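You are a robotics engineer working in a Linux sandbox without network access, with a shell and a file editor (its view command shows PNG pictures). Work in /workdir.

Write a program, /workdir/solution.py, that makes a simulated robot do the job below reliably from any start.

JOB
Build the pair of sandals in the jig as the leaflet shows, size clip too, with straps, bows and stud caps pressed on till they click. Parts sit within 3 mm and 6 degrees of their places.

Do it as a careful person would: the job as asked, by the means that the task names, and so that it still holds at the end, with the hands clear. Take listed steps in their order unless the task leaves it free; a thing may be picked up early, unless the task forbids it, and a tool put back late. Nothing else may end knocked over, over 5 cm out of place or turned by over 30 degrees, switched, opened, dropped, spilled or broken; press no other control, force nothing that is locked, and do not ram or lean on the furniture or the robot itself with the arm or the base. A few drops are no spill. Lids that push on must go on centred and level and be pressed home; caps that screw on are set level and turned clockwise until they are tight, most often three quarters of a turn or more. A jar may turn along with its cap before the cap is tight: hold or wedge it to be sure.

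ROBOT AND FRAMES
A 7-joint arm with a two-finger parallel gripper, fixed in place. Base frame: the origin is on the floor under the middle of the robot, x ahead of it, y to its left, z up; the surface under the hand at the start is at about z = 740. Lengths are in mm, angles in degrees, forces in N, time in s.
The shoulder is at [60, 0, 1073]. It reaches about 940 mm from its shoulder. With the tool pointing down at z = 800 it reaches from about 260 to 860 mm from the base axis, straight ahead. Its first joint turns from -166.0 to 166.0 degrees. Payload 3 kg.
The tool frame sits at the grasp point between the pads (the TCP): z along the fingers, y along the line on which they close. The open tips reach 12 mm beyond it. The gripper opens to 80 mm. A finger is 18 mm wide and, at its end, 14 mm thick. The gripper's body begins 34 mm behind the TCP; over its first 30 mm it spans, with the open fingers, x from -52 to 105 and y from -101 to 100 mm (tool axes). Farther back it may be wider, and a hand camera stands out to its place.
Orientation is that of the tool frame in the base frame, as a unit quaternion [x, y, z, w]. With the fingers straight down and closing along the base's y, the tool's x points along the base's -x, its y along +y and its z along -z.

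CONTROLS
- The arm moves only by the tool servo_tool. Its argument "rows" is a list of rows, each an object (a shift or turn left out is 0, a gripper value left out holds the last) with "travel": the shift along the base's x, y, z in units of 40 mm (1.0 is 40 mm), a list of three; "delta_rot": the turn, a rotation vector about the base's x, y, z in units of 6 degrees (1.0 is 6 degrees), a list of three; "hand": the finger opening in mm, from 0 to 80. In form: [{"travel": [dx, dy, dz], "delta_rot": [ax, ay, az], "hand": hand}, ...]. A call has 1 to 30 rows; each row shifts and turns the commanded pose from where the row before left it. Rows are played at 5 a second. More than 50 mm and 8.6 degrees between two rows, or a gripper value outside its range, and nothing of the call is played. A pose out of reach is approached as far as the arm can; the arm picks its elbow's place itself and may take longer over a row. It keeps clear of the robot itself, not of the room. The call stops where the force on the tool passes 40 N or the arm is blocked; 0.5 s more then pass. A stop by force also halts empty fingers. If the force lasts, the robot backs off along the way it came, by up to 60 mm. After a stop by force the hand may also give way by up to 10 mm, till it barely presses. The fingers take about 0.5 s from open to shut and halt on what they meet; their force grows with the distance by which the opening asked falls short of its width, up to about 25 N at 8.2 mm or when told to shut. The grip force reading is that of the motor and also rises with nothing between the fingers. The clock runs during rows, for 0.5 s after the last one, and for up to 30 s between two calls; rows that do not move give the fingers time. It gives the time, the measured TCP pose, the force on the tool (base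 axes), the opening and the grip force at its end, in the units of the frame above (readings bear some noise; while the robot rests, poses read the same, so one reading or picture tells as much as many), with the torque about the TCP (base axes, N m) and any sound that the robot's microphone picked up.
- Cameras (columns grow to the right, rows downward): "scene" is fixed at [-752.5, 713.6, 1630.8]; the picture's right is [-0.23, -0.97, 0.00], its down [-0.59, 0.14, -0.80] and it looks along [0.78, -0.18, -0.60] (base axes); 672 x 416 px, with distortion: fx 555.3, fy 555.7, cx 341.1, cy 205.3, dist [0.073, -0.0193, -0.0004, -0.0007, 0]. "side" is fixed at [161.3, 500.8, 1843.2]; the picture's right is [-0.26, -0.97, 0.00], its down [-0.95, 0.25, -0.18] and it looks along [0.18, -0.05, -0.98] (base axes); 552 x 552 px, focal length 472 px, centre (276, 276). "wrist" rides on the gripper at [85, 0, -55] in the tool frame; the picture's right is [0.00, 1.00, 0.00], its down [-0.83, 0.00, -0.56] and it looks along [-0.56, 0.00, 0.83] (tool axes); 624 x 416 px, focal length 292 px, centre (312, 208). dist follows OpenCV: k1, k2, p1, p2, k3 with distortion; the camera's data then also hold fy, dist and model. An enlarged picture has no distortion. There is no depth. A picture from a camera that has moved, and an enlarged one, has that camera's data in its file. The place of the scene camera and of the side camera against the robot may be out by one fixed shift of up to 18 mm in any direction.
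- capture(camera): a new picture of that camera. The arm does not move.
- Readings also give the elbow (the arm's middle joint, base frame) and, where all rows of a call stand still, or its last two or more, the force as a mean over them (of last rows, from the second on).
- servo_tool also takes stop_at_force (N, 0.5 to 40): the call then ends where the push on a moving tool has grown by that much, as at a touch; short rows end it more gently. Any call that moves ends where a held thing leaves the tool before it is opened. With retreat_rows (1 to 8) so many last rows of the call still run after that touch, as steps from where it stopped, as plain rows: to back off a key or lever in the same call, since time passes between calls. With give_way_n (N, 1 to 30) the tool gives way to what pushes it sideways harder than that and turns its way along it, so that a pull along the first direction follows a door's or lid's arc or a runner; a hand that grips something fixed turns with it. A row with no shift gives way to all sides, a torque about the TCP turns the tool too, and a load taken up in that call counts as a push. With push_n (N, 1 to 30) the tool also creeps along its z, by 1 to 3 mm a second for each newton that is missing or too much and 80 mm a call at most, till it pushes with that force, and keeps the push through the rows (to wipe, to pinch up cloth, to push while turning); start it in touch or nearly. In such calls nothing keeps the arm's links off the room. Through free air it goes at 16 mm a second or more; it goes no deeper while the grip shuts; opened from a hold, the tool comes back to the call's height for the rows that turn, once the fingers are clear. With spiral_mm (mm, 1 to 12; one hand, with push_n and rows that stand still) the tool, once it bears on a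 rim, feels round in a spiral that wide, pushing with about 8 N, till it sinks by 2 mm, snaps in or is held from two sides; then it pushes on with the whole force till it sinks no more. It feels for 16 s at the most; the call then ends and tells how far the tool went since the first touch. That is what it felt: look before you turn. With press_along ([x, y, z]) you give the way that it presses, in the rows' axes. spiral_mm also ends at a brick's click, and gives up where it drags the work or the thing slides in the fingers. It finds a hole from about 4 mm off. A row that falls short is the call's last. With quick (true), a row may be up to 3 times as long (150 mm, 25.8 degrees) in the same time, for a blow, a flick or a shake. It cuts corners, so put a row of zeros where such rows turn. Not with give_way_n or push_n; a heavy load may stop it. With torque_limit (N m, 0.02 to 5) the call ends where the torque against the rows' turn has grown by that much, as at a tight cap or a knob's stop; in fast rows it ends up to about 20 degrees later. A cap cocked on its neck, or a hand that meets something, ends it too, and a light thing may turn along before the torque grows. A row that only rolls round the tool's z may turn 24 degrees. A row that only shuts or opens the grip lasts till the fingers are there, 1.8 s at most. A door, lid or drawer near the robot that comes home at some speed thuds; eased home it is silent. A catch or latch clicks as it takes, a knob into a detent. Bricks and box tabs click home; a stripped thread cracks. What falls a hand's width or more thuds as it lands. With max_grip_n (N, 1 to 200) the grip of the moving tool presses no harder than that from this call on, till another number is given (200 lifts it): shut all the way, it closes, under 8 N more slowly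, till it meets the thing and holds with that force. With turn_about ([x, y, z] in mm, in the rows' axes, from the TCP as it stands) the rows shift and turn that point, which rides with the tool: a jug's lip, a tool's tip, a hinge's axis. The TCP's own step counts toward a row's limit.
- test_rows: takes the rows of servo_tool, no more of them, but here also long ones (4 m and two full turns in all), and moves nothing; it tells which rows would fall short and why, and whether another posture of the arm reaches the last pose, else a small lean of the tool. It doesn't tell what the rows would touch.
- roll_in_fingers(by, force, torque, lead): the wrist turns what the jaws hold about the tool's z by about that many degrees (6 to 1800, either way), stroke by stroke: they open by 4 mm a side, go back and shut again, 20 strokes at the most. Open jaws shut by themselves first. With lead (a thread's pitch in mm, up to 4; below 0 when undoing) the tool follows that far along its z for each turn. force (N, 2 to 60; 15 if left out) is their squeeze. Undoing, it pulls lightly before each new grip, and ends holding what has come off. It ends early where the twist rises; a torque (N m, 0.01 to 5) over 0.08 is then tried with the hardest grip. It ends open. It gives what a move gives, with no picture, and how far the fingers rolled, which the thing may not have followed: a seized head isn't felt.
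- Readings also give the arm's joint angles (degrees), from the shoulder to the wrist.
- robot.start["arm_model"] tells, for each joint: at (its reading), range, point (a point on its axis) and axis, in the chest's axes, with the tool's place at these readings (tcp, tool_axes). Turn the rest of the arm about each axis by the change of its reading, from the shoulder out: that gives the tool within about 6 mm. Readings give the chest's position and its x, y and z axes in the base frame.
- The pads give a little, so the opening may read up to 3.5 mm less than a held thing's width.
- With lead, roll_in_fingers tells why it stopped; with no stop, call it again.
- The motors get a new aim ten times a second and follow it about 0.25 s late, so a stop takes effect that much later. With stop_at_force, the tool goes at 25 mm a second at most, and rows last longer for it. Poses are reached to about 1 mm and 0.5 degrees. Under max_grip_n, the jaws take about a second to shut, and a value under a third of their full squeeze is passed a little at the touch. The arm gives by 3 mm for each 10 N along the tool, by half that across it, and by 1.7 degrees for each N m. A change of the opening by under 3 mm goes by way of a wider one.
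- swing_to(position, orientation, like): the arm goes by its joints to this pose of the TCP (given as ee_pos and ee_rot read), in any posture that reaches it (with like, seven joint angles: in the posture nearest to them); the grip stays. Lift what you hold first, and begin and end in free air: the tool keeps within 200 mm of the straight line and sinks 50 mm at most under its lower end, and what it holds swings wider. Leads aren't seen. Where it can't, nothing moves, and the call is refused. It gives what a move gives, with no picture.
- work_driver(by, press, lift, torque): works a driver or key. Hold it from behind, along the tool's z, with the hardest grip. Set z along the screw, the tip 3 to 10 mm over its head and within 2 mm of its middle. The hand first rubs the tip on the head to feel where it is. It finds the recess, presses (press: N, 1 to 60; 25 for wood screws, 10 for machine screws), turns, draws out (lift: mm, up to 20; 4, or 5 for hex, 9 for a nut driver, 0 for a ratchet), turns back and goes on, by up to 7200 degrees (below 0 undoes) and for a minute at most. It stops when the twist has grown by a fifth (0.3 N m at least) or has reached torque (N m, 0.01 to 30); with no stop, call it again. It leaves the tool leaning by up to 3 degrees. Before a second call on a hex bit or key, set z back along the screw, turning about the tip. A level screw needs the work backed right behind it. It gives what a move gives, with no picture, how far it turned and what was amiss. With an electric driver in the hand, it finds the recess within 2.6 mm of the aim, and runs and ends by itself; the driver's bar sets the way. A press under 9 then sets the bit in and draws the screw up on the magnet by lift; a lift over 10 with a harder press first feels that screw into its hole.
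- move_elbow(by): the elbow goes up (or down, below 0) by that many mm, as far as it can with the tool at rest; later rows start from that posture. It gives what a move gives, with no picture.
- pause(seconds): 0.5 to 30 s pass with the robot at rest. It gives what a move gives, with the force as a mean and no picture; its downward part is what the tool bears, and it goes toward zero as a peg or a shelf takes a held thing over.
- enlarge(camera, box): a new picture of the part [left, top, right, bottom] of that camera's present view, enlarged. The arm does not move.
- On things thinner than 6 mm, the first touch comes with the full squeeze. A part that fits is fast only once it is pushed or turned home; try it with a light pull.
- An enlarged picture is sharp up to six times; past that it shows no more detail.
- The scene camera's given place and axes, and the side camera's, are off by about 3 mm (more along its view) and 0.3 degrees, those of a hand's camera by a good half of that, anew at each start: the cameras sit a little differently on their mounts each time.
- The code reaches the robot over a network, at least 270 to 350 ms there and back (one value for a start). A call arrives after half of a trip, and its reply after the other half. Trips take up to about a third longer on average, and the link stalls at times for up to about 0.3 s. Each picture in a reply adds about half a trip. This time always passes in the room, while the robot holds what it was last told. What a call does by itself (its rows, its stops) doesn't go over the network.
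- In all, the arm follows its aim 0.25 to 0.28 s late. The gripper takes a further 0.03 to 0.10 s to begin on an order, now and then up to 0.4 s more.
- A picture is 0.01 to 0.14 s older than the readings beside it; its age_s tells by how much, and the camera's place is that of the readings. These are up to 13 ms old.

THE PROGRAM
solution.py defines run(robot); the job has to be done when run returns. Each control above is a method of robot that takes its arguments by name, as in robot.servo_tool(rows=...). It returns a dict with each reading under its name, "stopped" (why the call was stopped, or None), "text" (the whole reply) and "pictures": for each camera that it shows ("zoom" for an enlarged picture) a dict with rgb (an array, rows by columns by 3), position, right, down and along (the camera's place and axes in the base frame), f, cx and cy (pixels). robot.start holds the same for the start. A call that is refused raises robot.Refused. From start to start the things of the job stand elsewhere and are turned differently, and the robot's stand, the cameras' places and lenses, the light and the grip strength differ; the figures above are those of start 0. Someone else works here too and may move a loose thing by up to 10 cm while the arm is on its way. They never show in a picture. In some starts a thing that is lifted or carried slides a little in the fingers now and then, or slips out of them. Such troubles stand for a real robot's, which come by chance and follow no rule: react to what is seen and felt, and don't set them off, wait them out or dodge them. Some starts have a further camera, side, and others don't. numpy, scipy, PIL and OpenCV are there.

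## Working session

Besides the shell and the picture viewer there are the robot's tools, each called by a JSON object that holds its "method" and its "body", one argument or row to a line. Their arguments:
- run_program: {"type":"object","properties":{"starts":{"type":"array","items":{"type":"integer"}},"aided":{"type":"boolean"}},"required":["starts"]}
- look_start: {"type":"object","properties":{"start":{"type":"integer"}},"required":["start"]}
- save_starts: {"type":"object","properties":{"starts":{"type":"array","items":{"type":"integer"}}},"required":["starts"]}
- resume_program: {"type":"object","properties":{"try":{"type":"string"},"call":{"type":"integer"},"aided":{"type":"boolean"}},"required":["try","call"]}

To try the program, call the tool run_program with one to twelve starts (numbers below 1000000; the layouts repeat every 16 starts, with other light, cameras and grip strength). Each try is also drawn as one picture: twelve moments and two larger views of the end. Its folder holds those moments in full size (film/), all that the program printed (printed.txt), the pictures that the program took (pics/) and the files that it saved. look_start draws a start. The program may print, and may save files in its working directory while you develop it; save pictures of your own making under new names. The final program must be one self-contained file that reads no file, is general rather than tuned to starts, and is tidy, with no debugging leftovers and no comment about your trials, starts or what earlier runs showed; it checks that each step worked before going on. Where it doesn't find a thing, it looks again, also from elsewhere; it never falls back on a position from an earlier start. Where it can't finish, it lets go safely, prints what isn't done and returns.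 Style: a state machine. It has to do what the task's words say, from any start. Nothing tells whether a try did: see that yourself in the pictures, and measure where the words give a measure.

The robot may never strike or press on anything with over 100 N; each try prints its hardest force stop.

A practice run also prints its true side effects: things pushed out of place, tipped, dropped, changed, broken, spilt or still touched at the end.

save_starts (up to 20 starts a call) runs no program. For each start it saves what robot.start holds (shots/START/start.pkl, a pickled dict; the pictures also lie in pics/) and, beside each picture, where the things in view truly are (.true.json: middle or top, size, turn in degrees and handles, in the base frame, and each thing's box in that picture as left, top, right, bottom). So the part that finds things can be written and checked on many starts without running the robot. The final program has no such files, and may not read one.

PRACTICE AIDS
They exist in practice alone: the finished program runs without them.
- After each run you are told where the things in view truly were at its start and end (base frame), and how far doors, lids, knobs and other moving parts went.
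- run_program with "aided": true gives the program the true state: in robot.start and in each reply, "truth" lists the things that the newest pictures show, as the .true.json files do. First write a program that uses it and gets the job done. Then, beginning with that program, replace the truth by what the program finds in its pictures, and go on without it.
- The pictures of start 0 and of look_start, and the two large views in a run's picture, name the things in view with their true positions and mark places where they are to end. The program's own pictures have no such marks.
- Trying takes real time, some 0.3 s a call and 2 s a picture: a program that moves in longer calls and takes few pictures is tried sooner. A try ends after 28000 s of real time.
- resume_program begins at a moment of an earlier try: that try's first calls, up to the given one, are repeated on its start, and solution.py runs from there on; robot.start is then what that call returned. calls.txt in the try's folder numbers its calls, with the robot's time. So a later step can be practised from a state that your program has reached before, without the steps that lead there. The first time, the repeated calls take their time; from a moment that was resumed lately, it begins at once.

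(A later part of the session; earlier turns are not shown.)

```bash
cd /workdir && cat src/b_vision.py
```

```text
# ---------------------------------------------------------------- pictures

CAMERA = pose((85, 0, -55), np.array([(0, 1, 0), unit(np.array([-125., 0, -85])), unit(np.array([-85., 0, 125]))]).T)


class Eye:
    """What is learnt about the hand camera: how it sits on its mount, and how the table looks to it."""

    def __init__(self):
        self.mount = np.eye(4)
        self.table_colour = None


class View:
    """One picture of the hand camera."""

    def __init__(self, picture, eye, opening):
        self.rgb, self.eye, self.opening, self.focal = picture['rgb'], eye, opening, picture['f']
        self.size = np.array(self.rgb.shape[1::-1])
        self.middle = np.array([picture['cx'], picture['cy']]) - .5
        self.given = pose(picture['position'], np.array([picture[k] for k in ('right', 'down', 'along')]).T)
        self.tool = self.given @ inv(CAMERA)
        self.layers = {}

    @property
    def camera(self):
        return self.given @ self.eye.mount

    def project(self, points):
        camera = self.camera
        local = (points - camera[:3, 3]) @ camera[:3, :3]
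        return local[..., :2] / np.maximum(local[..., 2:], 5) * self.focal + self.middle

    def grain(self, point):
        """Millimetres for each pixel at a point."""
        camera = self.camera
        return max((point - camera[:3, 3]) @ camera[:3, 2], 20) / self.focal

    def on_level(self, pixels, z):
        """Where the rays through the pixels meet a level plane."""
        camera = self.camera
        rays = np.insert((np.asarray(pixels, float) - self.middle) / self.focal, 2, 1, axis=-1) @ camera[:3, :3].T
        return camera[:3, 3] + rays * (z - camera[2, 3]) / np.minimum(rays[..., 2:], -.05)

    def cover(self, solids):
        """The mask of what the solids hide."""
        mask, to_camera = np.zeros(self.rgb.shape[:2], np.uint8), inv(self.camera)
        for solid in solids:
            local = apply(to_camera, solid)
            ahead = local[:, 2] > 10
            if not ahead.all():
                front, back = local[ahead][:, None], local[~ahead]
                cuts = front + (back - front) * (front[..., 2:] - 10) / (front - back)[..., 2:]
                local = np.vstack([local[ahead], *cuts])
            if len(local):
                pixels = np.round((local[:, :2] / local[:, 2:] * self.focal + self.middle) * 16)
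                cv2.fillConvexPoly(mask, cv2.convexHull(pixels.astype(np.int32)), 1, shift=4)
        return mask

    def clear_of(self, solids=(), fingers=True):
        """The mask of where neither the fingers nor the solids are in the way."""
        hand = [apply(self.tool, solid) for solid in finger_solids(self.opening)] if fingers else []
        mask = 1 - cv2.dilate(self.cover(hand + list(solids)), np.ones((7, 7), np.uint8))
        mask[:3], mask[-3:], mask[:, :3], mask[:, -3:] = 0, 0, 0, 0
        return mask

    def layer(self, name):
        """A picture that is worked out from this one: the likeness to a colour, or one of its sources."""
        if name not in self.layers:
            self.layers[name] = self.make_layer(name)
        return self.layers[name]

    def make_layer(self, name):
        if name == 'open':
            return self.clear_of()
        if name == 'balanced':
            return cv2.GaussianBlur((self.rgb / self.eye.table_colour).astype(np.float32), (0, 0), .7) + .05
        red, green, blue = cv2.split(self.layer('balanced'))
        if name == 'lightness':
            return np.log(red + green)
        a, b = np.log(red / green), np.log(blue / green)
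        margins = {
            'table': lambda: [(.11 - abs(b - a + .01)) / .03, (.07 - abs(a + b)) / .03, (green - .5) / .1],
            'teal': lambda: [(-.17 - a) / .05, (-.09 - a - b) / .05, (b + .08) / .05, (green - .45) / .1],
            'white': lambda: [(b - a - .1 * green + .025) / .03, (a + .16) / .03, (green - .45) / .1,
                              (.1 - a - b) / .04],
            'cork': lambda: [(a - b - .2) / .08, (.16 - abs(1.4 * a + b)) / .06],
            'rose': lambda: [(a + b - .11) / .05, (a - .05) / .04, (.42 - a) / .08],
            'magenta': lambda: [(a + b - .5) / .12, (b - .08) / .06],
            'gold': lambda: [(-.22 - b - 1.6 * a) / .1, (a + .12) / .05],
            'black': lambda: [(.43 + .5 * np.clip(b - a, -.4, .1) + 2 * np.clip(b - a - .1, 0, .2) - green) / .08,
                              (red + blue - 2 * green + .06) / .03],
        }[name]()
        margin = np.minimum.reduce(margins)
        if name == 'black':
            thin_lines = cv2.morphologyEx(self.layer('lightness'), cv2.MORPH_BLACKHAT, np.ones((7, 7), np.uint8))
            margin = np.maximum(margin, (thin_lines - .3) / .1)
        return np.clip(.5 + .5 * margin, 0, 1)

    def spots(self, colour, grain):
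        """The mask of a colour, less the areas that are too broad for a part of that colour."""
        def disc(size):
            return cv2.getStructuringElement(cv2.MORPH_RECT, (int(size / grain) | 1,) * 2)

        if colour == 'pit':
            dark = cv2.morphologyEx(self.layer('lightness'), cv2.MORPH_BLACKHAT, disc(9)) > .4
            _, labels, stats, _ = cv2.connectedComponentsWithStats(dark.astype(np.uint8))
            small = (stats[:, 2:4].max(1) * grain < 18) & (stats[:, 4] * grain ** 2 > 6)
            return (small[labels] & dark).astype(np.uint8)
        mask = (self.layer(colour) > .5).astype(np.uint8)
        broad = cv2.morphologyEx(mask, cv2.MORPH_OPEN, disc(30 if colour in ('black', 'gold') else 200),
                                 borderType=cv2.BORDER_CONSTANT, borderValue=0)
        return mask & (1 - cv2.dilate(broad, disc(6)))


def sample(image, pixels, smooth=True):
    """The values of an image at pixel places of any shape; zero outside it."""
    flat = pixels.reshape(-1, 2).astype(np.float32)
    padded = np.resize(flat, (len(flat) // 512 + 1, 512, 2))
    values = cv2.remap(image, padded, None, cv2.INTER_LINEAR if smooth else cv2.INTER_NEAREST)
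    return values.reshape((-1,) + image.shape[2:])[:len(flat)].reshape(pixels.shape[:-1] + image.shape[2:])


# ---------------------------------------------------------------- fitting outlines

SHINY = ('gold', 'magenta')
Edges = namedtuple('Edges', 'points normals offsets found trust')
Match = namedtuple('Match', 'score shape frame')


def dots_along(view, starts, ends, outward, count):
    """Evenly spaced points on edges, their pixels, their outward normals in the picture and their edge's number."""
    first, last = view.project(starts), view.project(ends)
    length = norm(last - first, axis=1) + 1e-9
    total = np.cumsum(length)
    spacing = max(1.5, length.sum() / count)
    at = np.arange(spacing / 2, length.sum(), spacing)
    edge = np.searchsorted(total, at).clip(0, len(total) - 1)
    points = ends[edge] + (starts - ends)[edge] * ((total[edge] - at) / length[edge])[:, None]
    pixels = view.project(points)
    normals = unit(last - first)[edge, ::-1] * (1, -1)
    normals *= np.sign(dot(normals, view.project(points + .1 * outward[edge]) - pixels))[:, None]
    return points, pixels, normals, edge


def find_edges(view, pixels, normals, reach, colour, sheen):
    """How far along each normal the colour ends, and whether it does. It may pale over a breadth of sheen pixels."""
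    step = max(.5, reach / 14)
    lag = int(round(2 / step)) or 1
    count = int(reach / step) + 1
    along = np.arange(-count - lag, count + lag + 1) * step
    places = pixels[:, None] + normals[:, None] * along[:, None]
    layer = view.layer('lightness' if colour == 'pit' else colour)
    likeness = [sample(layer, places - normals[:, None] * inward) for inward in np.linspace(0, sheen, 4 if sheen else 1)]
    drop = np.clip(np.max(likeness, 0)[:, :-2 * lag] - likeness[0][:, 2 * lag:], 0, .6)
    tint = sample(view.layer('balanced'), places) + 1e-3
    tint = tint / tint.sum(-1, keepdims=True) if colour in SHINY else tint ** 2
    slope = norm(ndimage.gaussian_filter1d(tint, max(.7 / step, .6), axis=1, order=1), axis=-1)[:, lag:-lag]
    along = along[lag:-lag]
    strength = drop * slope
    best = (strength ** .5 * np.exp(-.7 * (along / reach) ** 2))[:, 1:-1].argmax(1) + 1
    before, peak, after = (strength[np.arange(len(best)), best + k] for k in (-1, 0, 1))
    between = np.clip(.5 * (before - after) / np.minimum(before - 2 * peak + after, -1e-9), -1, 1)
    return along[best] + step * between, drop[np.arange(len(best)), best] > .25


def trace(shape, frame, view, clear, reach):
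    """Compares a shape's outline, and the rims on its top, with a picture."""
    eye = apply(inv(frame), view.camera[:3, 3])
    sight = unit(eye - shape.creases[:, 0])
    facing = dot(shape.creases[:, 2:], sight[:, None])
    outline = facing[:, 0] * facing[:, 1] < 0
    if len(shape.brinks):
        outline &= shape.creases[:, :2, 2].min(1) > 0
    brinks = shape.brinks[dot(shape.brinks[:, 2], unit(eye - shape.brinks[:, 0])) > .1]
    rims = shape.rims[unit(eye - shape.rims[:, 0]) @ shape.rim_face > .2]
    creases, squareness = shape.creases[outline], facing[outline].max(1)
    glossy = np.clip((squareness - .15) / .2, .1, 1) if shape.colour == 'black' else np.ones(len(creases))
    groups = [(creases, unit(creases[:, 2] + creases[:, 3]), glossy, shape.colour, True),
              (rims, rims[:, 2], np.full(len(rims), 1.5), shape.rim_colour, False),
              (brinks, brinks[:, 2], np.full(len(brinks), .4), 'pit', False)]
    grain = view.grain(shape.middle(frame))
    reach = max(2., reach / grain)
    parts = [Edges(np.zeros((0, 3)), np.zeros((0, 2)), np.zeros(0), np.zeros(0, bool), np.zeros(0))]
    for edges, outward, trust, colour, is_outline in groups:
        if not len(edges):
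            continue
        points, pixels, normals, edge = dots_along(view, apply(frame, edges[:, 0]), apply(frame, edges[:, 1]),
                                                   outward @ frame[:3, :3].T, 200 + 20 * len(shape.solids))
        keep = sample(clear, pixels, False) > 0
        if is_outline and keep.any():
            body = view.cover(shape.placed(frame))
            keep &= (sample(body, pixels + 1.6 * normals, False) | sample(body, pixels + 3 * normals, False)) == 0
        if keep.any():
            offsets, found = find_edges(view, pixels[keep], normals[keep], reach, colour, 2.4 / grain * (colour in SHINY))
            parts.append(Edges(points[keep], normals[keep], offsets, found, trust[edge[keep]]))
    return Edges(*map(np.concatenate, zip(*parts)))


def edge_slopes(view, edges, pivot):
    """How each edge point moves along its normal, in pixels, for a shift and for a turn about the pivot."""
    camera = view.camera
    local = (edges.points - camera[:3, 3]) @ camera[:3, :3]
    depth = local[:, 2:]
    slope = np.c_[edges.normals, -dot(edges.normals, local[:, :2] / depth)] * view.focal / depth @ camera[:3, :3].T
    return np.c_[slope, np.radians(np.cross(edges.points - pivot, slope))]


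def robust_step(slopes, misses, weights, scale, stiffness, gone):
    """One least-squares step that discounts outliers and is drawn back toward the start."""
    step = np.zeros(slopes.shape[1])
    for widening in (2, 1, 1):
        w = weights / (1 + ((misses - slopes @ step) / (scale * widening)) ** 2)
        step = np.linalg.solve(slopes.T * w @ slopes + np.diag(stiffness), slopes.T @ (w * misses) - stiffness * gone)
    return step


def refine(shape, frame, views, spread, reach=4., clear=None, axes=np.eye(3)):
    """Fits a pose to pictures. spread is how far it may be off, along and about the given axes."""
    clear = clear or [view.layer('open') for view in views]
    stiffness, gone = 1 / np.square(np.array(spread, float)), np.zeros(6)
    both = np.kron(np.eye(2), axes)
    score = 0.
    for span in [*reach * .6 ** np.arange(max(1, np.log(reach / .7) / .51)), .8, .8]:
        pivot, rows = shape.middle(frame), []
        for view, mask in zip(views, clear):
            edges, grain = trace(shape, frame, view, mask, span), view.grain(pivot)
            noise = np.full(len(edges.trust), .12 + .3 * grain)
            share = edges.trust * min(1, 40 / max(len(noise), 1))
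            rows.append((edge_slopes(view, edges, pivot) @ both * grain, edges.offsets * grain, edges.found, share, noise))
        slopes, misses, found, share, noise = map(np.concatenate, zip(*rows))
        if found.sum() < 8:
            return Match(0., shape, frame)
        step = robust_step(slopes, misses, found * share / noise ** 2, np.maximum(noise, span / 4), stiffness, gone)
        gone += step
        move = both @ step
        frame = pose(move[:3]) @ about(pivot, turn(*move[3:])) @ frame
        agrees = found * np.exp(-.5 * ((misses - slopes @ step) / (2 * noise)) ** 2)
        score = agrees @ share / (share.sum() + 2)
    return Match(score, shape, frame)


def shading(match, views):
    """How well the faces that are turned up are the bright ones in the pictures, from -1 to 1."""
    shape, agreement = match.shape, []
    for view in views:
        eye = apply(inv(match.frame), view.camera[:3, 3])
        rays = shape.fine_skin - eye
        nearest, upness = np.full(len(rays), np.inf), np.zeros(len(rays))
        for planes in shape.planes:
            closing = rays @ planes[:, :3].T
            reach = -(planes[:, :3] @ eye + planes[:, 3]) / closing
            enters, leaves = np.where(closing < 0, reach, 0), np.where(closing > 0, reach, np.inf)
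            hit = enters.max(1) < np.minimum(leaves.min(1), nearest)
            nearest[hit], upness[hit] = enters[hit].max(1), planes[enters[hit].argmax(1), :3] @ match.frame[2, :3]
        lightness = sample(view.layer('lightness'), view.project(apply(match.frame, shape.fine_skin)))
        agreement.append(unit(upness - upness.mean()) @ unit(lightness - lightness.mean()))
    return np.mean(agreement)


def calibrate(eye, jig, views):
    """Fits the jig's pose and the camera's place on its mount to pictures of the jig."""
    stiffness = 1 / np.square([30, 30, 30, .2, .2, 10, 4, 4, 4, .5, .5, .5])
    gone = np.zeros(12)
    for span in (8, 5, 3, 2, 1, 1, 1):
        rows = []
        for view in views:
            edges, grain = trace(JIG, jig, view, view.layer('open'), span), view.grain(jig[:3, 3])
            camera = view.camera
            own = -edge_slopes(view, edges, camera[:3, 3]) @ np.kron(np.eye(2), camera[:3, :3])
            slopes = np.c_[edge_slopes(view, edges, jig[:3, 3]), own] * grain
            rows.append((slopes, edges.offsets * grain, edges.found / (.15 + .3 * grain) ** 2))
        step = robust_step(*map(np.concatenate, zip(*rows)), span / 4, stiffness, gone)
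        gone += step
        jig = pose(step[:3]) @ about(jig[:3, 3], turn(*step[3:6])) @ jig
        eye.mount = eye.mount @ pose(step[6:9]) @ turn(*step[9:])
    return jig


# ---------------------------------------------------------------- finding things

LEVEL = (20, 20, 4, .2, .2, 30)
FREE = (20, 20, 10, 20, 20, 30)


def find_jig(view, table):
    """The best match for the jig in one picture, or None."""
    mask = cv2.morphologyEx((view.layer('teal') > .5).astype(np.uint8), cv2.MORPH_OPEN, np.ones((3, 3), np.uint8))
    matches = []
    for contour in cv2.findContours(mask, cv2.RETR_EXTERNAL, cv2.CHAIN_APPROX_SIMPLE)[0]:
        plan = view.on_level(contour[:, 0], table + JIG_TOP)[:, :2]
        (x, y), sides, angle = cv2.minAreaRect(plan.astype(np.float32))
        if min(sides) > .7 * JIG_HALF and 1.3 * JIG_HALF < max(sides) < 3 * JIG_HALF:
            matches += [refine(JIG, shift(x, y, table) @ turn(z=angle + quarter), [view], (30, 30, 20, .1, .1, 10), 10)
                        for quarter in range(0, 360, 90)]
    return max(matches, key=lambda match: match.score, default=None)


class Search:
    """Looks for parts in a set of pictures, in whatever way they lie."""

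    def __init__(self, views, bench, known=()):
        self.views, self.bench, self.table, self.known = views, bench, bench.table, known
        self.masks, self.fields, self.clears = {}, {}, {}

    def clear(self, view):
        if view not in self.clears:
            self.clears[view] = view.clear_of([*self.known, *self.bench.screens])
        return self.clears[view]

    def mask(self, view, colour):
        if (view, colour) not in self.masks:
            grain = view.grain(view.on_level(view.size / 2, self.table + 20))
            self.masks[view, colour] = view.spots(colour, grain) & self.clear(view)
        return self.masks[view, colour]

    def field(self, view, colour):
        """For each pixel: how far the colour is, that distance's slopes, and whether the pixel is in the clear."""
        if (view, colour) not in self.fields:
            clear = self.clear(view)
            gap = cv2.distanceTransform(clear & (1 - self.mask(view, colour)), cv2.DIST_L2, 5)
            down, right = np.gradient(cv2.GaussianBlur(gap, (0, 0), 1))
            self.fields[view, colour] = np.dstack([gap, right, down, clear])
        return self.fields[view, colour]

    def seeing(self, point):
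        views = [view for view in self.views if sample(self.clear(view), view.project(point), False)]
        return sorted(views, key=lambda view: norm(view.camera[:3, 3] - point))[:4]

    def seeds(self, shape):
        """Places where the pictures agree on a patch of the shape's colour and size, the strongest first."""
        bench = self.bench
        x, y = bench.x[::2, ::2], bench.y[::2, ::2]
        pitted = len(shape.probes) > 1
        blur = .35 * shape.radius / (2 * bench.CELL)
        lifts = (10, 28) if shape.side else (7, 22, 40)
        places = np.array([apply(bench.jig, np.dstack([x, y, np.full_like(x, lift)])) for lift in lifts])
        shown, seen = np.zeros((2,) + places.shape[:3], np.float32)
        for view in self.views:
            pixels = view.project(places)
            mask = self.mask(view, shape.colour) & bench.backdrop(view)
            shown += sample(widen(mask, 2) & self.mask(view, 'pit') if pitted else mask, pixels, False)
            seen += sample(self.clear(view), pixels, False)
        share = shown / np.maximum(seen, 1) * bench.usable[::2, ::2] * (abs(x) < bench.WORK_HALF)
        patch = np.array([cv2.GaussianBlur(level, (0, 0), 1.2 if pitted else blur) for level in share])
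        if pitted:
            patch = self.pattern_of(np.tanh(patch / .08), shape.probes[-1][1][::4] - shape.centre)
        reach = int(2 * blur) | 3
        peaks = patch == ndimage.maximum_filter(patch, (5 if shape.small or shape.side else 1, reach, reach))
        peaks &= patch > (.5 if pitted else .1)
        return places[peaks][np.argsort(-patch[peaks])[:30]]

    def pattern_of(self, levels, points):
        """For each cell, how well the plans show all the points round it, in their best turn."""
        best = np.zeros_like(levels)
        for turned in apply(turn(z=np.arange(0, 360, 10)), points):
            cells = np.round(turned[:, 1::-1] / (2 * self.bench.CELL)).astype(int)
            best = np.maximum(best, sum(np.roll(levels, -cell, (1, 2)) for cell in cells) / len(cells))
        return best

    def draw_in(self, shape, frames, views, spread):
        """Pulls many guesses at once into the shape's colour; gives them and how far off they remain."""
        stiffness = 1 / np.square(np.array(spread, float))
        for slack in (12, 8, 6, 4, 3, 2, 2, 1.5, 1.5):
            pivots = shape.middle(frames)
            matrix, pull = np.tile(np.diag(stiffness + .02), (len(frames), 1, 1)), np.zeros((len(frames), 6))
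            cost, count = np.full(len(frames), 12.), np.full(len(frames), 3.)
            for colour, probes in shape.probes:
                points = apply(frames, probes)
                for view in views:
                    camera = view.camera
                    pixels = view.project(points)
                    field = sample(self.field(view, colour), pixels)
                    gap = field[..., 0] * view.grain(pivots.mean(0))
                    slope = np.dstack([field[..., 1:3], -dot(field[..., 1:3], pixels - view.middle) / view.focal])
                    slope = slope @ camera[:3, :3].T
                    slope = np.dstack([slope, np.radians(np.cross(points - pivots[:, None], slope))])
                    weighted = np.swapaxes(slope / (1 + (gap[..., None] / slack) ** 2), 1, 2)
                    matrix += weighted @ slope
                    pull -= (weighted @ gap[..., None])[..., 0]
                    cost += np.minimum(gap, 4).sum(1)
                    count += field[..., 3].sum(1)
            step = np.linalg.solve(matrix, pull[..., None])[..., 0]
            step[:, 3:5] *= spread[3] > 1
            frames = pose(step[:, :3]) @ about(pivots, turn(*step[:, 3:].T)) @ frames
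        return frames, cost / count + np.maximum(self.table - 3 - shape.bottom(frames), 0) * .1

    def guesses(self, shape, seed):
        """The shape in each of its ways to rest, turned all round, at a seed."""
        frames = []
        for rest in shape.rests:
            upright = abs(rest[2, 2]) > .99
            turns = np.arange(0, 360 / (len(shape.twins) if upright else 1), 30 if shape.small else 20)
            turned = turn(z=turns) @ rest
            turned = pose(seed - shape.centroid(turned)) @ turned
            frames.append(shift(z=np.maximum(self.table - shape.bottom(turned), 0)) @ turned)
        return np.concatenate(frames)

    def match(self, shape, seed, tries, odd_poses=()):
        """The pose of the shape, near a seed, that fits the pictures best."""
        best, views = Match(0., shape, np.eye(4)), self.seeing(seed)
        if not views:
            return best
        clear = [self.clear(view) for view in views]
        frames = self.guesses(shape, seed)
        for spread, handicap, more in ((LEVEL, 0, ()), (FREE, .12 if shape.small else .04, odd_poses)):
            frames, costs = self.draw_in(shape, np.array([*frames, *more]), views, spread)
            costs += np.linspace(0, .05, len(costs))
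            tried = []
            for k in np.argsort(costs):
                if len(tried) == tries or costs[k] > min(2.2, costs.min() + .5):
                    break
                if all(shape.apart(frames[k], other)[1] > 14 for other in tried):
                    tried.append(frames[k])
                    found = refine(shape, frames[k], views, spread, 3, clear)
                    score = found.score - handicap - self.unrest(found) - 1.5 * max(self.hidden(found, views) - .4, 0)
                    if shape.colour == 'gold' and score > .2:
                        score += .4 * (shading(found, views) - .4)
                    if score > best.score:
                        best = found._replace(score=score)
        return best

    def identify(self, part):
        """The best match for a part among all that it could be, in close pictures."""
        seed, matches = part.shape.centroid(part.frame), []
        tumbled = pose(rotation=Rotation.random(400, 0).as_matrix())
        for shape in family_of(part.shape):
            if shape.small:
                matches.append(self.match(shape, seed, 36))
            elif shape.side:
                matches.append(self.match(shape, seed, 4, [part.frame]))
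            else:
                matches.append(self.match(shape, seed, 8, pose(seed - shape.centroid(tumbled)) @ tumbled))
        return max(matches, key=lambda match: match.score)

    def hidden(self, match, views):
        """The share of a match that the pictures do not show."""
        points = apply(match.frame, match.shape.skin)
        return 1 - np.mean([sample(self.clear(view), view.project(points), False) for view in views])

    def unrest(self, match):
        """A handicap for a match that could not lie so or, if it is small, hovers."""
        if not self.bench.bears(match):
            return 1
        lift = match.shape.bottom(match.frame) - self.table
        gap = abs(lift - self.bench.LEVELS).min() if match.shape.small else -lift
        slack = .7 + min(view.grain(match.frame[:3, 3]) for view in self.views)
        return .08 * np.clip(gap - slack, 0, 2)

    def confirms(self, part):
        """Whether a part still lies as it did."""
        views = self.seeing(part.middle)
        clear = [self.clear(view) for view in views]
        return bool(views) and refine(part.shape, part.frame, views, [.6] * 6, 1.5, clear).score > .55

    def find(self, shapes, found):
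        """Matches for shapes of one colour all over the bench, no two in one place, nor where one was found before."""
        matches = [self.match(shape, seed, 3) for seed in self.seeds(shapes[0]) for shape in shapes]
        kept = []
        for match in sorted(matches, key=lambda match: -match.score):
            if match.score > .3 and not (overlaps(match, kept, .45) or overlaps(match, found, .15)):
                kept.append(match)
        return kept


def overlaps(match, others, share):
    """Whether a match lies so near to any of the others, by a share of their sizes, that it claims the same thing."""
    middle = match.shape.middle(match.frame)
    return any(norm(middle - other.shape.middle(other.frame)) < share * min(match.shape.radius + other.shape.radius, 66)
               for other in others)
```

```bash
cd /workdir && cat src/z_debug.py dev/drop.py dev/u.py dev/t_ti.py dev/t_re2.py; cat build.py
```

```text
# ======== debug wrapper (development only)
import pickle as _pk, time as _tm, traceback as _tb, os as _os
np.set_printoptions(suppress=True,precision=2,linewidth=200)
def _f(v,n=1): return ','.join('%g'%(round(float(x),n)+0.) for x in np.ravel(v))
def _ypr(T):
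    import warnings
    with warnings.catch_warnings():
        warnings.simplefilter('ignore'); return Rotation.from_matrix(T[:3,:3]).as_euler('ZXY',degrees=True)
def _p(T): return f'{_f(T[:3,3])}/{_f(_ypr(T))}'
def _d(T): return f'{_f(T[:3,3])}/{_f(turn_between(np.eye(4),T))}'
def _nm(sh): return sh.name[:4]+{-1:'L',1:'R',None:''}[sh.side]
_SH=[JIG]+[s for f in FAMILIES for s in f]
class _P(_pk.Pickler):
    def persistent_id(s,o):
        if isinstance(o,Shape): return ('shape',_SH.index(o))
        if isinstance(o,Bench): return ('bench',0)
        if isinstance(o,(Terrain,Planner)) or type(o).__name__=='Proxy': return ('none',0)
        if isinstance(o,np.ndarray) and o.size>5000: return ('none',0)
        if isinstance(o,type) and globals().get(o.__name__) is o and o.__module__==Shape.__module__: return ('class',o.__name__)
def _freeze(b):
    import io; f=io.BytesIO(); r=b.hand.reading; b.hand.reading=None
    try: _P(f).dump(b)
    finally: b.hand.reading=r
    return f.getvalue()
def _thaw(E,k):
    import io
    e=E[k]; bench=None
    if e['jig'] is not None:
        bench=Bench(e['jig']); B=[x for x in E[:k] if x['kind']=='bench']
        if B: bench.__dict__.update({a:(v.astype(np.float32) if getattr(v,'dtype',0)==np.float16 else v) for a,v in B[-1].items() if a not in('kind','call')})
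        if B and 'brink' not in B[-1]: bench.brink=np.maximum(1-cv2.distanceTransform(bench.top,cv2.DIST_L2,5)/140,0)
    class U(_pk.Unpickler):
        def persistent_load(s,p): return _SH[p[1]] if p[0]=='shape' else bench if p[0]=='bench' else globals()[p[1]] if p[0]=='class' else None
    return U(io.BytesIO(e['frozen'])).load()
def _load(d):
    E=[]; f=open(d+'/log.pkl','rb')
    while 1:
        try: E.append(_pk.load(f))
        except Exception: return E
RESUME=EXPERIMENT=None
def run(robot):
    global RESUME,EXPERIMENT
    cv2.setNumThreads(1)
    out=open('out.txt','w'); log=open('log.pkl','wb'); t0=_tm.time(); G=globals(); N=dict(call=0,view=0,truth=robot.start.get('truth'))
    def say(*a): print(*a,file=out); out.flush()
    G['say']=say
    def dump(kind,**k): _pk.dump(dict(kind=kind,call=N['call'],**k),log); log.flush()
    class Proxy:
        start=robot.start; Refused=robot.Refused
        def __getattr__(s,n):
            def f(**k):
                r=getattr(robot,n)(**k); N['call']+=1
                if r.get('truth') and n=='enlarge': N['truth']=r['truth']
                if n!='servo_tool' and r.get('heard'): say('    !! heard in',n,r['heard'])
                if n=='servo_tool':
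                    known={'stops so far','stopped','text','clock','ee_pos','ee_rot','wrist_force','mean force','ft_torque','grip_width','grasp_force','joint angles','elbow',"joints allow a turn about the tool's z of",'chest position','chest axes','truth','pictures'}
                    ex={a[:28]:str(b)[:110] for a,b in r.items() if a not in known and 'changed by as much' not in str(b) and b!='snap'}
                    if ex or norm(r['wrist_force'])>14: say('    c%d'%N['call'],'spiral '+' '.join(v[:38] for v in ex.values()) if 'spiral_mm' in k else ex,'F',_f(r['wrist_force']),'w',r['grip_width'])
                    dump('move',rows=k,read={a:b for a,b in r.items() if a not in('pictures','truth','text')})
                if n=='move_elbow': say('    elbow',N['call'],_f(N['q'],0),'->',_f(r['joint angles'],0),_f(r['elbow'],0),r['stopped'])
                if 'joint angles' in r: N['q']=r['joint angles']+r['elbow']
                if n=='test_rows' and 'would fall short' in r: say('    test_rows',r['would fall short'].split('(',1)[-1][:90])
                return r
            return f
    def wrap_(cls,name,after=None,before=None):
        f=getattr(cls,name)
        def g(s,*a,**k):
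            x=before(s,*a,**k) if before else None
            r=f(s,*a,**k)
            if after: after(s,r,x,*a,**k)
            return r
        setattr(cls,name,g)
    def tr(b,shape,T):
        if not N['truth']: return ''
        c=shape.middle(T)-b.hand.offset; t=min(N['truth'],key=lambda t:norm(t['centre']-c)+1000*(shape.name not in t['name'])); d=t['centre']-c
        return f"TRUTH d={_f(d)} yaw {t['yaw']} tilt {t['tilt']}" if (norm(d)>2.2 or abs(t['tilt']-norm(tipping(UP,T[:3,2])))>4) and not(shape is CAP and norm(d)>40) else ''
    for st in State:
        if st is State.DONE: continue
        def before(s,st=st):
            if st is not State.CHOOSE: say(f"[c{N['call']} v{N['view']}] {st.name}",*([s.step and describe(s.step),'|',s.part and s.part.shape.name,'try',s.tries,f'{_tm.time()-t0:.0f}s'] if st is State.LOCATE else []))
            dump('state',name=st.name,frozen=_freeze(s),jig=s.bench and s.bench.jig,mount=s.hand.eye.mount,colour=s.hand.eye.table_colour,view=N['view'],offset=s.hand.offset); R.clear(); N.pop('m',0)
        def after(s,r,x,st=st):
            if st is State.CALIBRATE: say('  jig',_p(s.bench.jig),'mount',_p(s.hand.eye.mount),s.hand.eye.table_colour)
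            if st is State.SURVEY:
                say('  '+' '.join(f'{_nm(p.shape)}({_f(apply(s.bench.to_jig,p.middle),0)})'+(f't{norm(tipping(UP,p.frame[:3,2])):.0f}' if p.frame[2,2]<.98 else '') for p in s.loose),'NO LEAFLET'*(s.bench.leaflet is None))
                dump('bench',**{a:(v.astype(np.float16) if getattr(v,'dtype',0)==np.float32 else v) for a,v in s.bench.__dict__.items() if a not in 'xy'})
            if st is State.LOCATE: say('  ->',_nm(s.part.shape),_p(s.bench.to_jig@s.part.frame),N.pop('m',''),tr(s,s.part.shape,s.part.frame))
        wrap_(Builder,st.name.lower(),after,before)
    def seen(s,v,x,pic):
        dump('view',n=N['view'],pic={k:(cv2.imencode('.png',a)[1] if k=='rgb' else a) for k,a in pic.items()},opening=s.opening,truth=N['truth']); N['view']+=1
    wrap_(Hand,'register',seen)
    wrap_(Search,'match',lambda s,r,x,sh,*a:N.__setitem__('m',(N.get('m','') if len(s.views)<6 else '')+(f' {_nm(sh)}:{r.score:.2f}' if len(s.views)<6 else '')))
    def chosen(s,r,x,*a):
        g=r[0]; say('  grip',g and (f'cost {g.cost:.0f} hold {s.shape.holds.index(g.hold)} pad {_f(apply(inv(g.grasp),g.hold.point)[::2],0)} lean {norm(tipping(-UP,g.tool[:3,2])):.0f} strain {s.arm.strain(g.tool):.0f}'),'' if r[1] else 'VIA','%.0fs'%(_tm.time()-x))
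    wrap_(Planner,'choose',chosen,lambda *a:_tm.time())
    wrap_(Planner,'shove',lambda s,r,x,*a:say('!! shove',r and (_f(apply(s.terrain.bench.to_jig,r[0][:3,3]),0),_f(s.terrain.bench.to_jig[:3,:3]@r[1],0))))
    _ref=G['refine']; R=[]
    def refine_(*a,**k):
        m=_ref(*a,**k); R.append(m); del R[:-30]; return m
    G['refine']=refine_
    def inh(s,r,x,*a):
        sh=s.part.shape; d,t=sh.middle(s.in_hand)-sh.middle(x),turn_between(x,s.in_hand); q=tr(s,sh,s.hand.frame@s.in_hand); best=max([m.score for m in R]+[0])
        if q or best<.4 or norm(d)>1.2 or norm(t)>2.5: say(f"  v{N['view']-1} in hand {R[0].score:.2f}/{best:.2f} moved {_f(d)}/{_f(t)} w",s.hand.opening,q)
        dump('inhand',view=N['view']-1,before=x,after=s.in_hand,shape=_SH.index(sh),score=best)
    wrap_(Builder,'measure_in_hand',inh,lambda s,*a:(R.clear(),s.in_hand)[1])
    def off(s): T=s.hand.frame@s.in_hand; return _d(inv(s.part.shape.twin_nearest(s.seat(s.step),T))@T)
    G['off']=off
    def pressed(s,r,x,*a): say(f'  press {r}',f'{s.hand.snaps}-{s.hand.pops}','aim',x,'end',off(s))
    wrap_(Builder,'press_in',pressed,lambda s,*a:off(s)); wrap_(Builder,'set_on',pressed,lambda s,*a:off(s))
    def verified(s,r,x):
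        o=[]
        for m in R:
            st=min((t for t in STEPS if t.shape is m.shape),key=lambda t:norm(s.seat(t)[:3,3]-m.frame[:3,3])); ref=s.bench.jig@POCKET[st.side]@shift(z=dict(o=0,m=7,f=19)[m.shape.name[0]]) if m.shape.side else s.seat(st); o.append(f'{_nm(m.shape)} {m.score:.2f} {_d(inv(ref)@m.frame)}')
        say('  seen',' | '.join(o[:1]+o[1:][-1:]))
    wrap_(Builder,'verify',verified)
    wrap_(Builder,'press_on',lambda s,r,x,p:say('  press_on',_nm(p.shape),_f(apply(inv(p.frame),s.hand.frame[:3,3])-(0,0,42)),f'{s.hand.snaps}-{s.hand.pops}'))
    def report_(*w):
        say('!!',*w)
        if 'Not done' in w[0] or 'built' in w[0]: print(*w)
    G['report']=report_
    #EXTRA
    try:
        if RESUME:
            E=_load('/workdir/runs/'+RESUME[0]); k=[k for k,e in enumerate(E) if e['kind']=='state' and e['call']==RESUME[1]][RESUME[2] if len(RESUME)>2 else -1]
            dump('start',start=E[0]['start']); N['call']=RESUME[1]
            for x in [x for x in E[:k] if x['kind']=='bench'][-1:]: dump(**{a:v for a,v in x.items() if a!='call'})
            v=next(e for e in E if e['kind']=='view'); Proxy.start={**E[0]['start'],'pictures':{'wrist':{**v['pic'],'rgb':cv2.imdecode(v['pic']['rgb'],1)}}}
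            b=Builder(Proxy()); old=_thaw(E,k); fresh=b.hand; fresh.__dict__.update({a:v for a,v in old.hand.__dict__.items() if a not in('robot','arm')})
            b.__dict__.update({a:v for a,v in old.__dict__.items() if a not in('robot','hand')}); T=fresh.frame; fresh.note(robot.start); fresh.frame=T
            EXPERIMENT(b,robot) if EXPERIMENT else b.run(State[E[k]['name']])
        else:
            dump('start',start={k:v for k,v in robot.start.items() if k!='pictures'})
            Builder(Proxy()).run(State.FIND_JIG)
    except Exception: say(_tb.format_exc()); print(_tb.format_exc()[-600:])
    say('end %.0fs calls %d'%(_tm.time()-t0,N['call']))
_rng=np.random.default_rng(int(abs(robot.start['ee_pos'][0])*10+abs(robot.start['ee_pos'][1])*1000+robot.start['pictures']['wrist']['rgb'].sum()%1000))
_todo={int(k) for k in _rng.choice(DROP_STEPS,DROP_N,replace=False)}; say('DROPS',sorted(_todo))
_armed=[False]; _play=Hand.play; _carry=Builder.carry_to
def carry_to(s,tool):
    k=STEPS.index(s.step) if 0 else [i for i,t in enumerate(STEPS) if t is s.step][0]
    _armed[0]=k in _todo and s.part.shape is s.step.shape and k+1
    try: return _carry(s,tool)
    finally: _armed[0]=False
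def play(s,rows,**o):
    if _armed[0] and len(rows)>3 and not o:
        _todo.discard(_armed[0]-1); _armed[0]=False; k=int(_rng.integers(0,len(rows)))
        rows=[dict(r) for r in (rows+[s.STILL]*3)[:k+2]]; rows[k]['hand']=float(s.opening+9); say('!! DROP at row',k)
        w,s.held_width=s.held_width,None; _play(s,rows); s.held_width=w
        return _play(s,[{'hand':0},s.STILL,s.STILL])
    return _play(s,rows,**o)
Hand.play=play; Builder.carry_to=carry_to
import sys,pickle,time
sys.path.insert(0,'/workdir/dev')
from core import *
from mont import mont
np.set_printoptions(suppress=True,precision=2,linewidth=170)
def ypr(T): return Rotation.from_matrix(T[:3,:3]).as_euler('ZXY',degrees=True)
def draw(view,items,reach=1.5,g=.75,clear=None):
    im=(255*(view.rgb[...,::-1]/255)**g).astype(np.uint8)
    for shape,T in items:
        e=trace(shape,T,view,view.layer('open') if clear is None else clear,reach)
        uv=np.round(view.project(e.points)).astype(int).clip(0,view.size-1);gr=view.grain(shape.middle(T))
        ok=e.found&(abs(e.offsets*gr)<2*(.12+.3*gr))
        im[uv[ok,1],uv[ok,0]]=(0,255,0);im[uv[~ok,1],uv[~ok,0]]=(0,0,255)
        if gr<.5: im[uv[ok,1],uv[ok,0]-1]=(0,255,0);im[uv[~ok,1],uv[~ok,0]-1]=(0,0,255)
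    return im
import glob,warnings
warnings.simplefilter('ignore')
SH={(s.name,s.side):s for f in FAMILIES for s in f}
class Log:
    def __init__(s,d):
        s.d=glob.glob(f'/workdir/runs/{d}')[0];s.E=[];f=open(s.d+'/log.pkl','rb')
        while 1:
            try: s.E.append(pickle.load(f))
            except Exception: break
        s.states=[e for e in s.E if e['kind']=='state'];s.eye=Eye();s.eye.mount=s.states[-1]['mount'];s.eye.table_colour=s.states[-1]['colour']
        s.raw=[e for e in s.E if e['kind']=='view'];s.start=s.E[0]['start'];s.arm=Arm(s.start);s.jig=s.states[-1]['jig']
    def view(s,n):
        e=s.raw[n];return View({**e['pic'],'rgb':cv2.imdecode(e['pic']['rgb'],1)},s.eye,e['opening'])
    def state(s,call,name=None): return [e for e in s.states if e['call']<=call and name in(None,e['name'])][-1]
    def builder(s,call,name=None):
        e=s.state(call,name)
        if 'frozen' in e:
            b=_thaw(s.E,[k for k,x in enumerate(s.E) if x is e][0]);b.e=e;b.hand.can_reach=lambda T:True;return b
        b=Builder.__new__(Builder);b.bench=Bench(e['jig']);B=[x for x in s.E if x['kind']=='bench' and x['call']<=call]
        if B: b.bench.fixed=B[-1]['fixed'].astype(np.float32);b.bench.usable=B[-1]['usable']
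        b.loose=[Part(SH[n,sd],T,su) for n,sd,T,su in e['parts'][0]];b.built={(SH[n,sd],k):Part(SH[n,sd],T) for n,sd,T,k in e['parts'][1]}
        if e['part']:
            b.part=next((p for p in [*b.loose,*b.built.values()] if np.allclose(p.frame,e['part'][2])),Part(SH[e['part'][:2]],e['part'][2]))
        b.in_hand=e['in_hand'];b.hold=e['hold'] and Hold(*e['hold']);b.e=e;return b

def hmap(T,box=None,pts=()):
    im=cv2.applyColorMap(np.clip(T.exact*2.2,0,255).astype(np.uint8),cv2.COLORMAP_JET);im[T.bench.usable==0]//=2
    for p in pts: cv2.circle(im,tuple(T.bench.cells(p).astype(int).tolist()),8,(255,255,255))
    return im[::-1].copy()
__all__=[k for k in globals() if not k.startswith("__")]
from u import *
for a in sys.argv[1:]:
    r,c=a.split(':'); L=Log(r); b=L.builder(int(c),'PICK'); p=b.part; J=b.bench.to_jig
    for cells,gap,ft in ((4,4,1),(2,2,1),(1,1,1),(1,1,0),(0,0,0)):
        P=b.planner(); T=P.terrain; T.roomy=widen(T.exact,cells); T.BODY_GAP=gap; T.tight=widen(T.exact,ft)
        G=P.any_grips(p.frame); sh=P.shove(p.frame); g=G and G[0]
        print(a,_nm(p.shape),(cells,gap,ft),'any',len(G),G and (round(g.cost),p.shape.holds.index(g.hold),'z',_f((J@g.tool)[:3,2]),'y',_f((J@g.tool)[:3,1])),'shove',sh and (_f(apply(J,sh[0][:3,3]),0),_f(J[:3,:3]@sh[0][:3,2]),_f(J[:3,:3]@sh[1],0)))
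"""replays later surveys: RUN[:call]"""
from u import *
import multiprocessing as mp, core
from t_re import mock
cv2.setNumThreads(1)
def job(a):
    r,c=a; L=Log(r); b=L.builder(int(c),'SURVEY'); mock(L,b,b.e); old=list(b.loose); F=[]
    f=Search.find
    def find(s,*a):
        m=f(s,*a); F[:]=m[:4]; return m
    Search.find=find; b.survey(); Search.find=f; J=b.bench.to_jig
    k=[i for i,x in enumerate(L.E) if x is b.e][0]; k=next(i for i in range(k+1,len(L.E)) if L.E[i]['kind']=='state'); was=[p for p in _thaw(L.E,k).loose if all(norm(p.middle-q.middle)>.01 for q in old)]
    d=lambda p:f'{_nm(p.shape)}({_f(apply(J,p.shape.middle(p.frame)),0)})t{tilt(p.frame):.0f}'
    new=[p for p in b.loose if p not in old]
    same=len(new)==len(was) and all(min(norm(p.middle-q.middle) for q in was)<5 for p in new)
    if not same or len(sys.argv)<4: print(r,c,'was',*map(d,was),'| now',*map(d,new),'| last find',*[d(m)+'%.2f'%m.score for m in F],flush=True)
if __name__=='__main__':
    A=[]
    for a in sys.argv[1:]:
        A+=[a.split(':')] if ':' in a else [(a,e['call']) for e in Log(a).states if e['name']=='SURVEY'][1:]
    mp.Pool(2).map(job,A,1); print(len(A),'surveys')
import glob,sys,textwrap,os
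core=''.join(open(f).read() for f in sorted(glob.glob('/workdir/src/[a-y]_*.py'))).rstrip()+'\n'
dbg=open('/workdir/src/z_debug.py').read()
open('/workdir/dev/core.py','w').write(core+dbg+'\n__all__=[k for k in globals() if not k.startswith("__")]\n')
if 'final' in sys.argv: open('/workdir/solution.py','w').write(core)
elif 'debug' in sys.argv:
    ex='\n'.join(open(a).read() if os.path.exists(a) else a for a in sys.argv[2:])
    open('/workdir/solution.py','w').write(core+dbg.replace('    #EXTRA',textwrap.indent(ex,'    ')))
```

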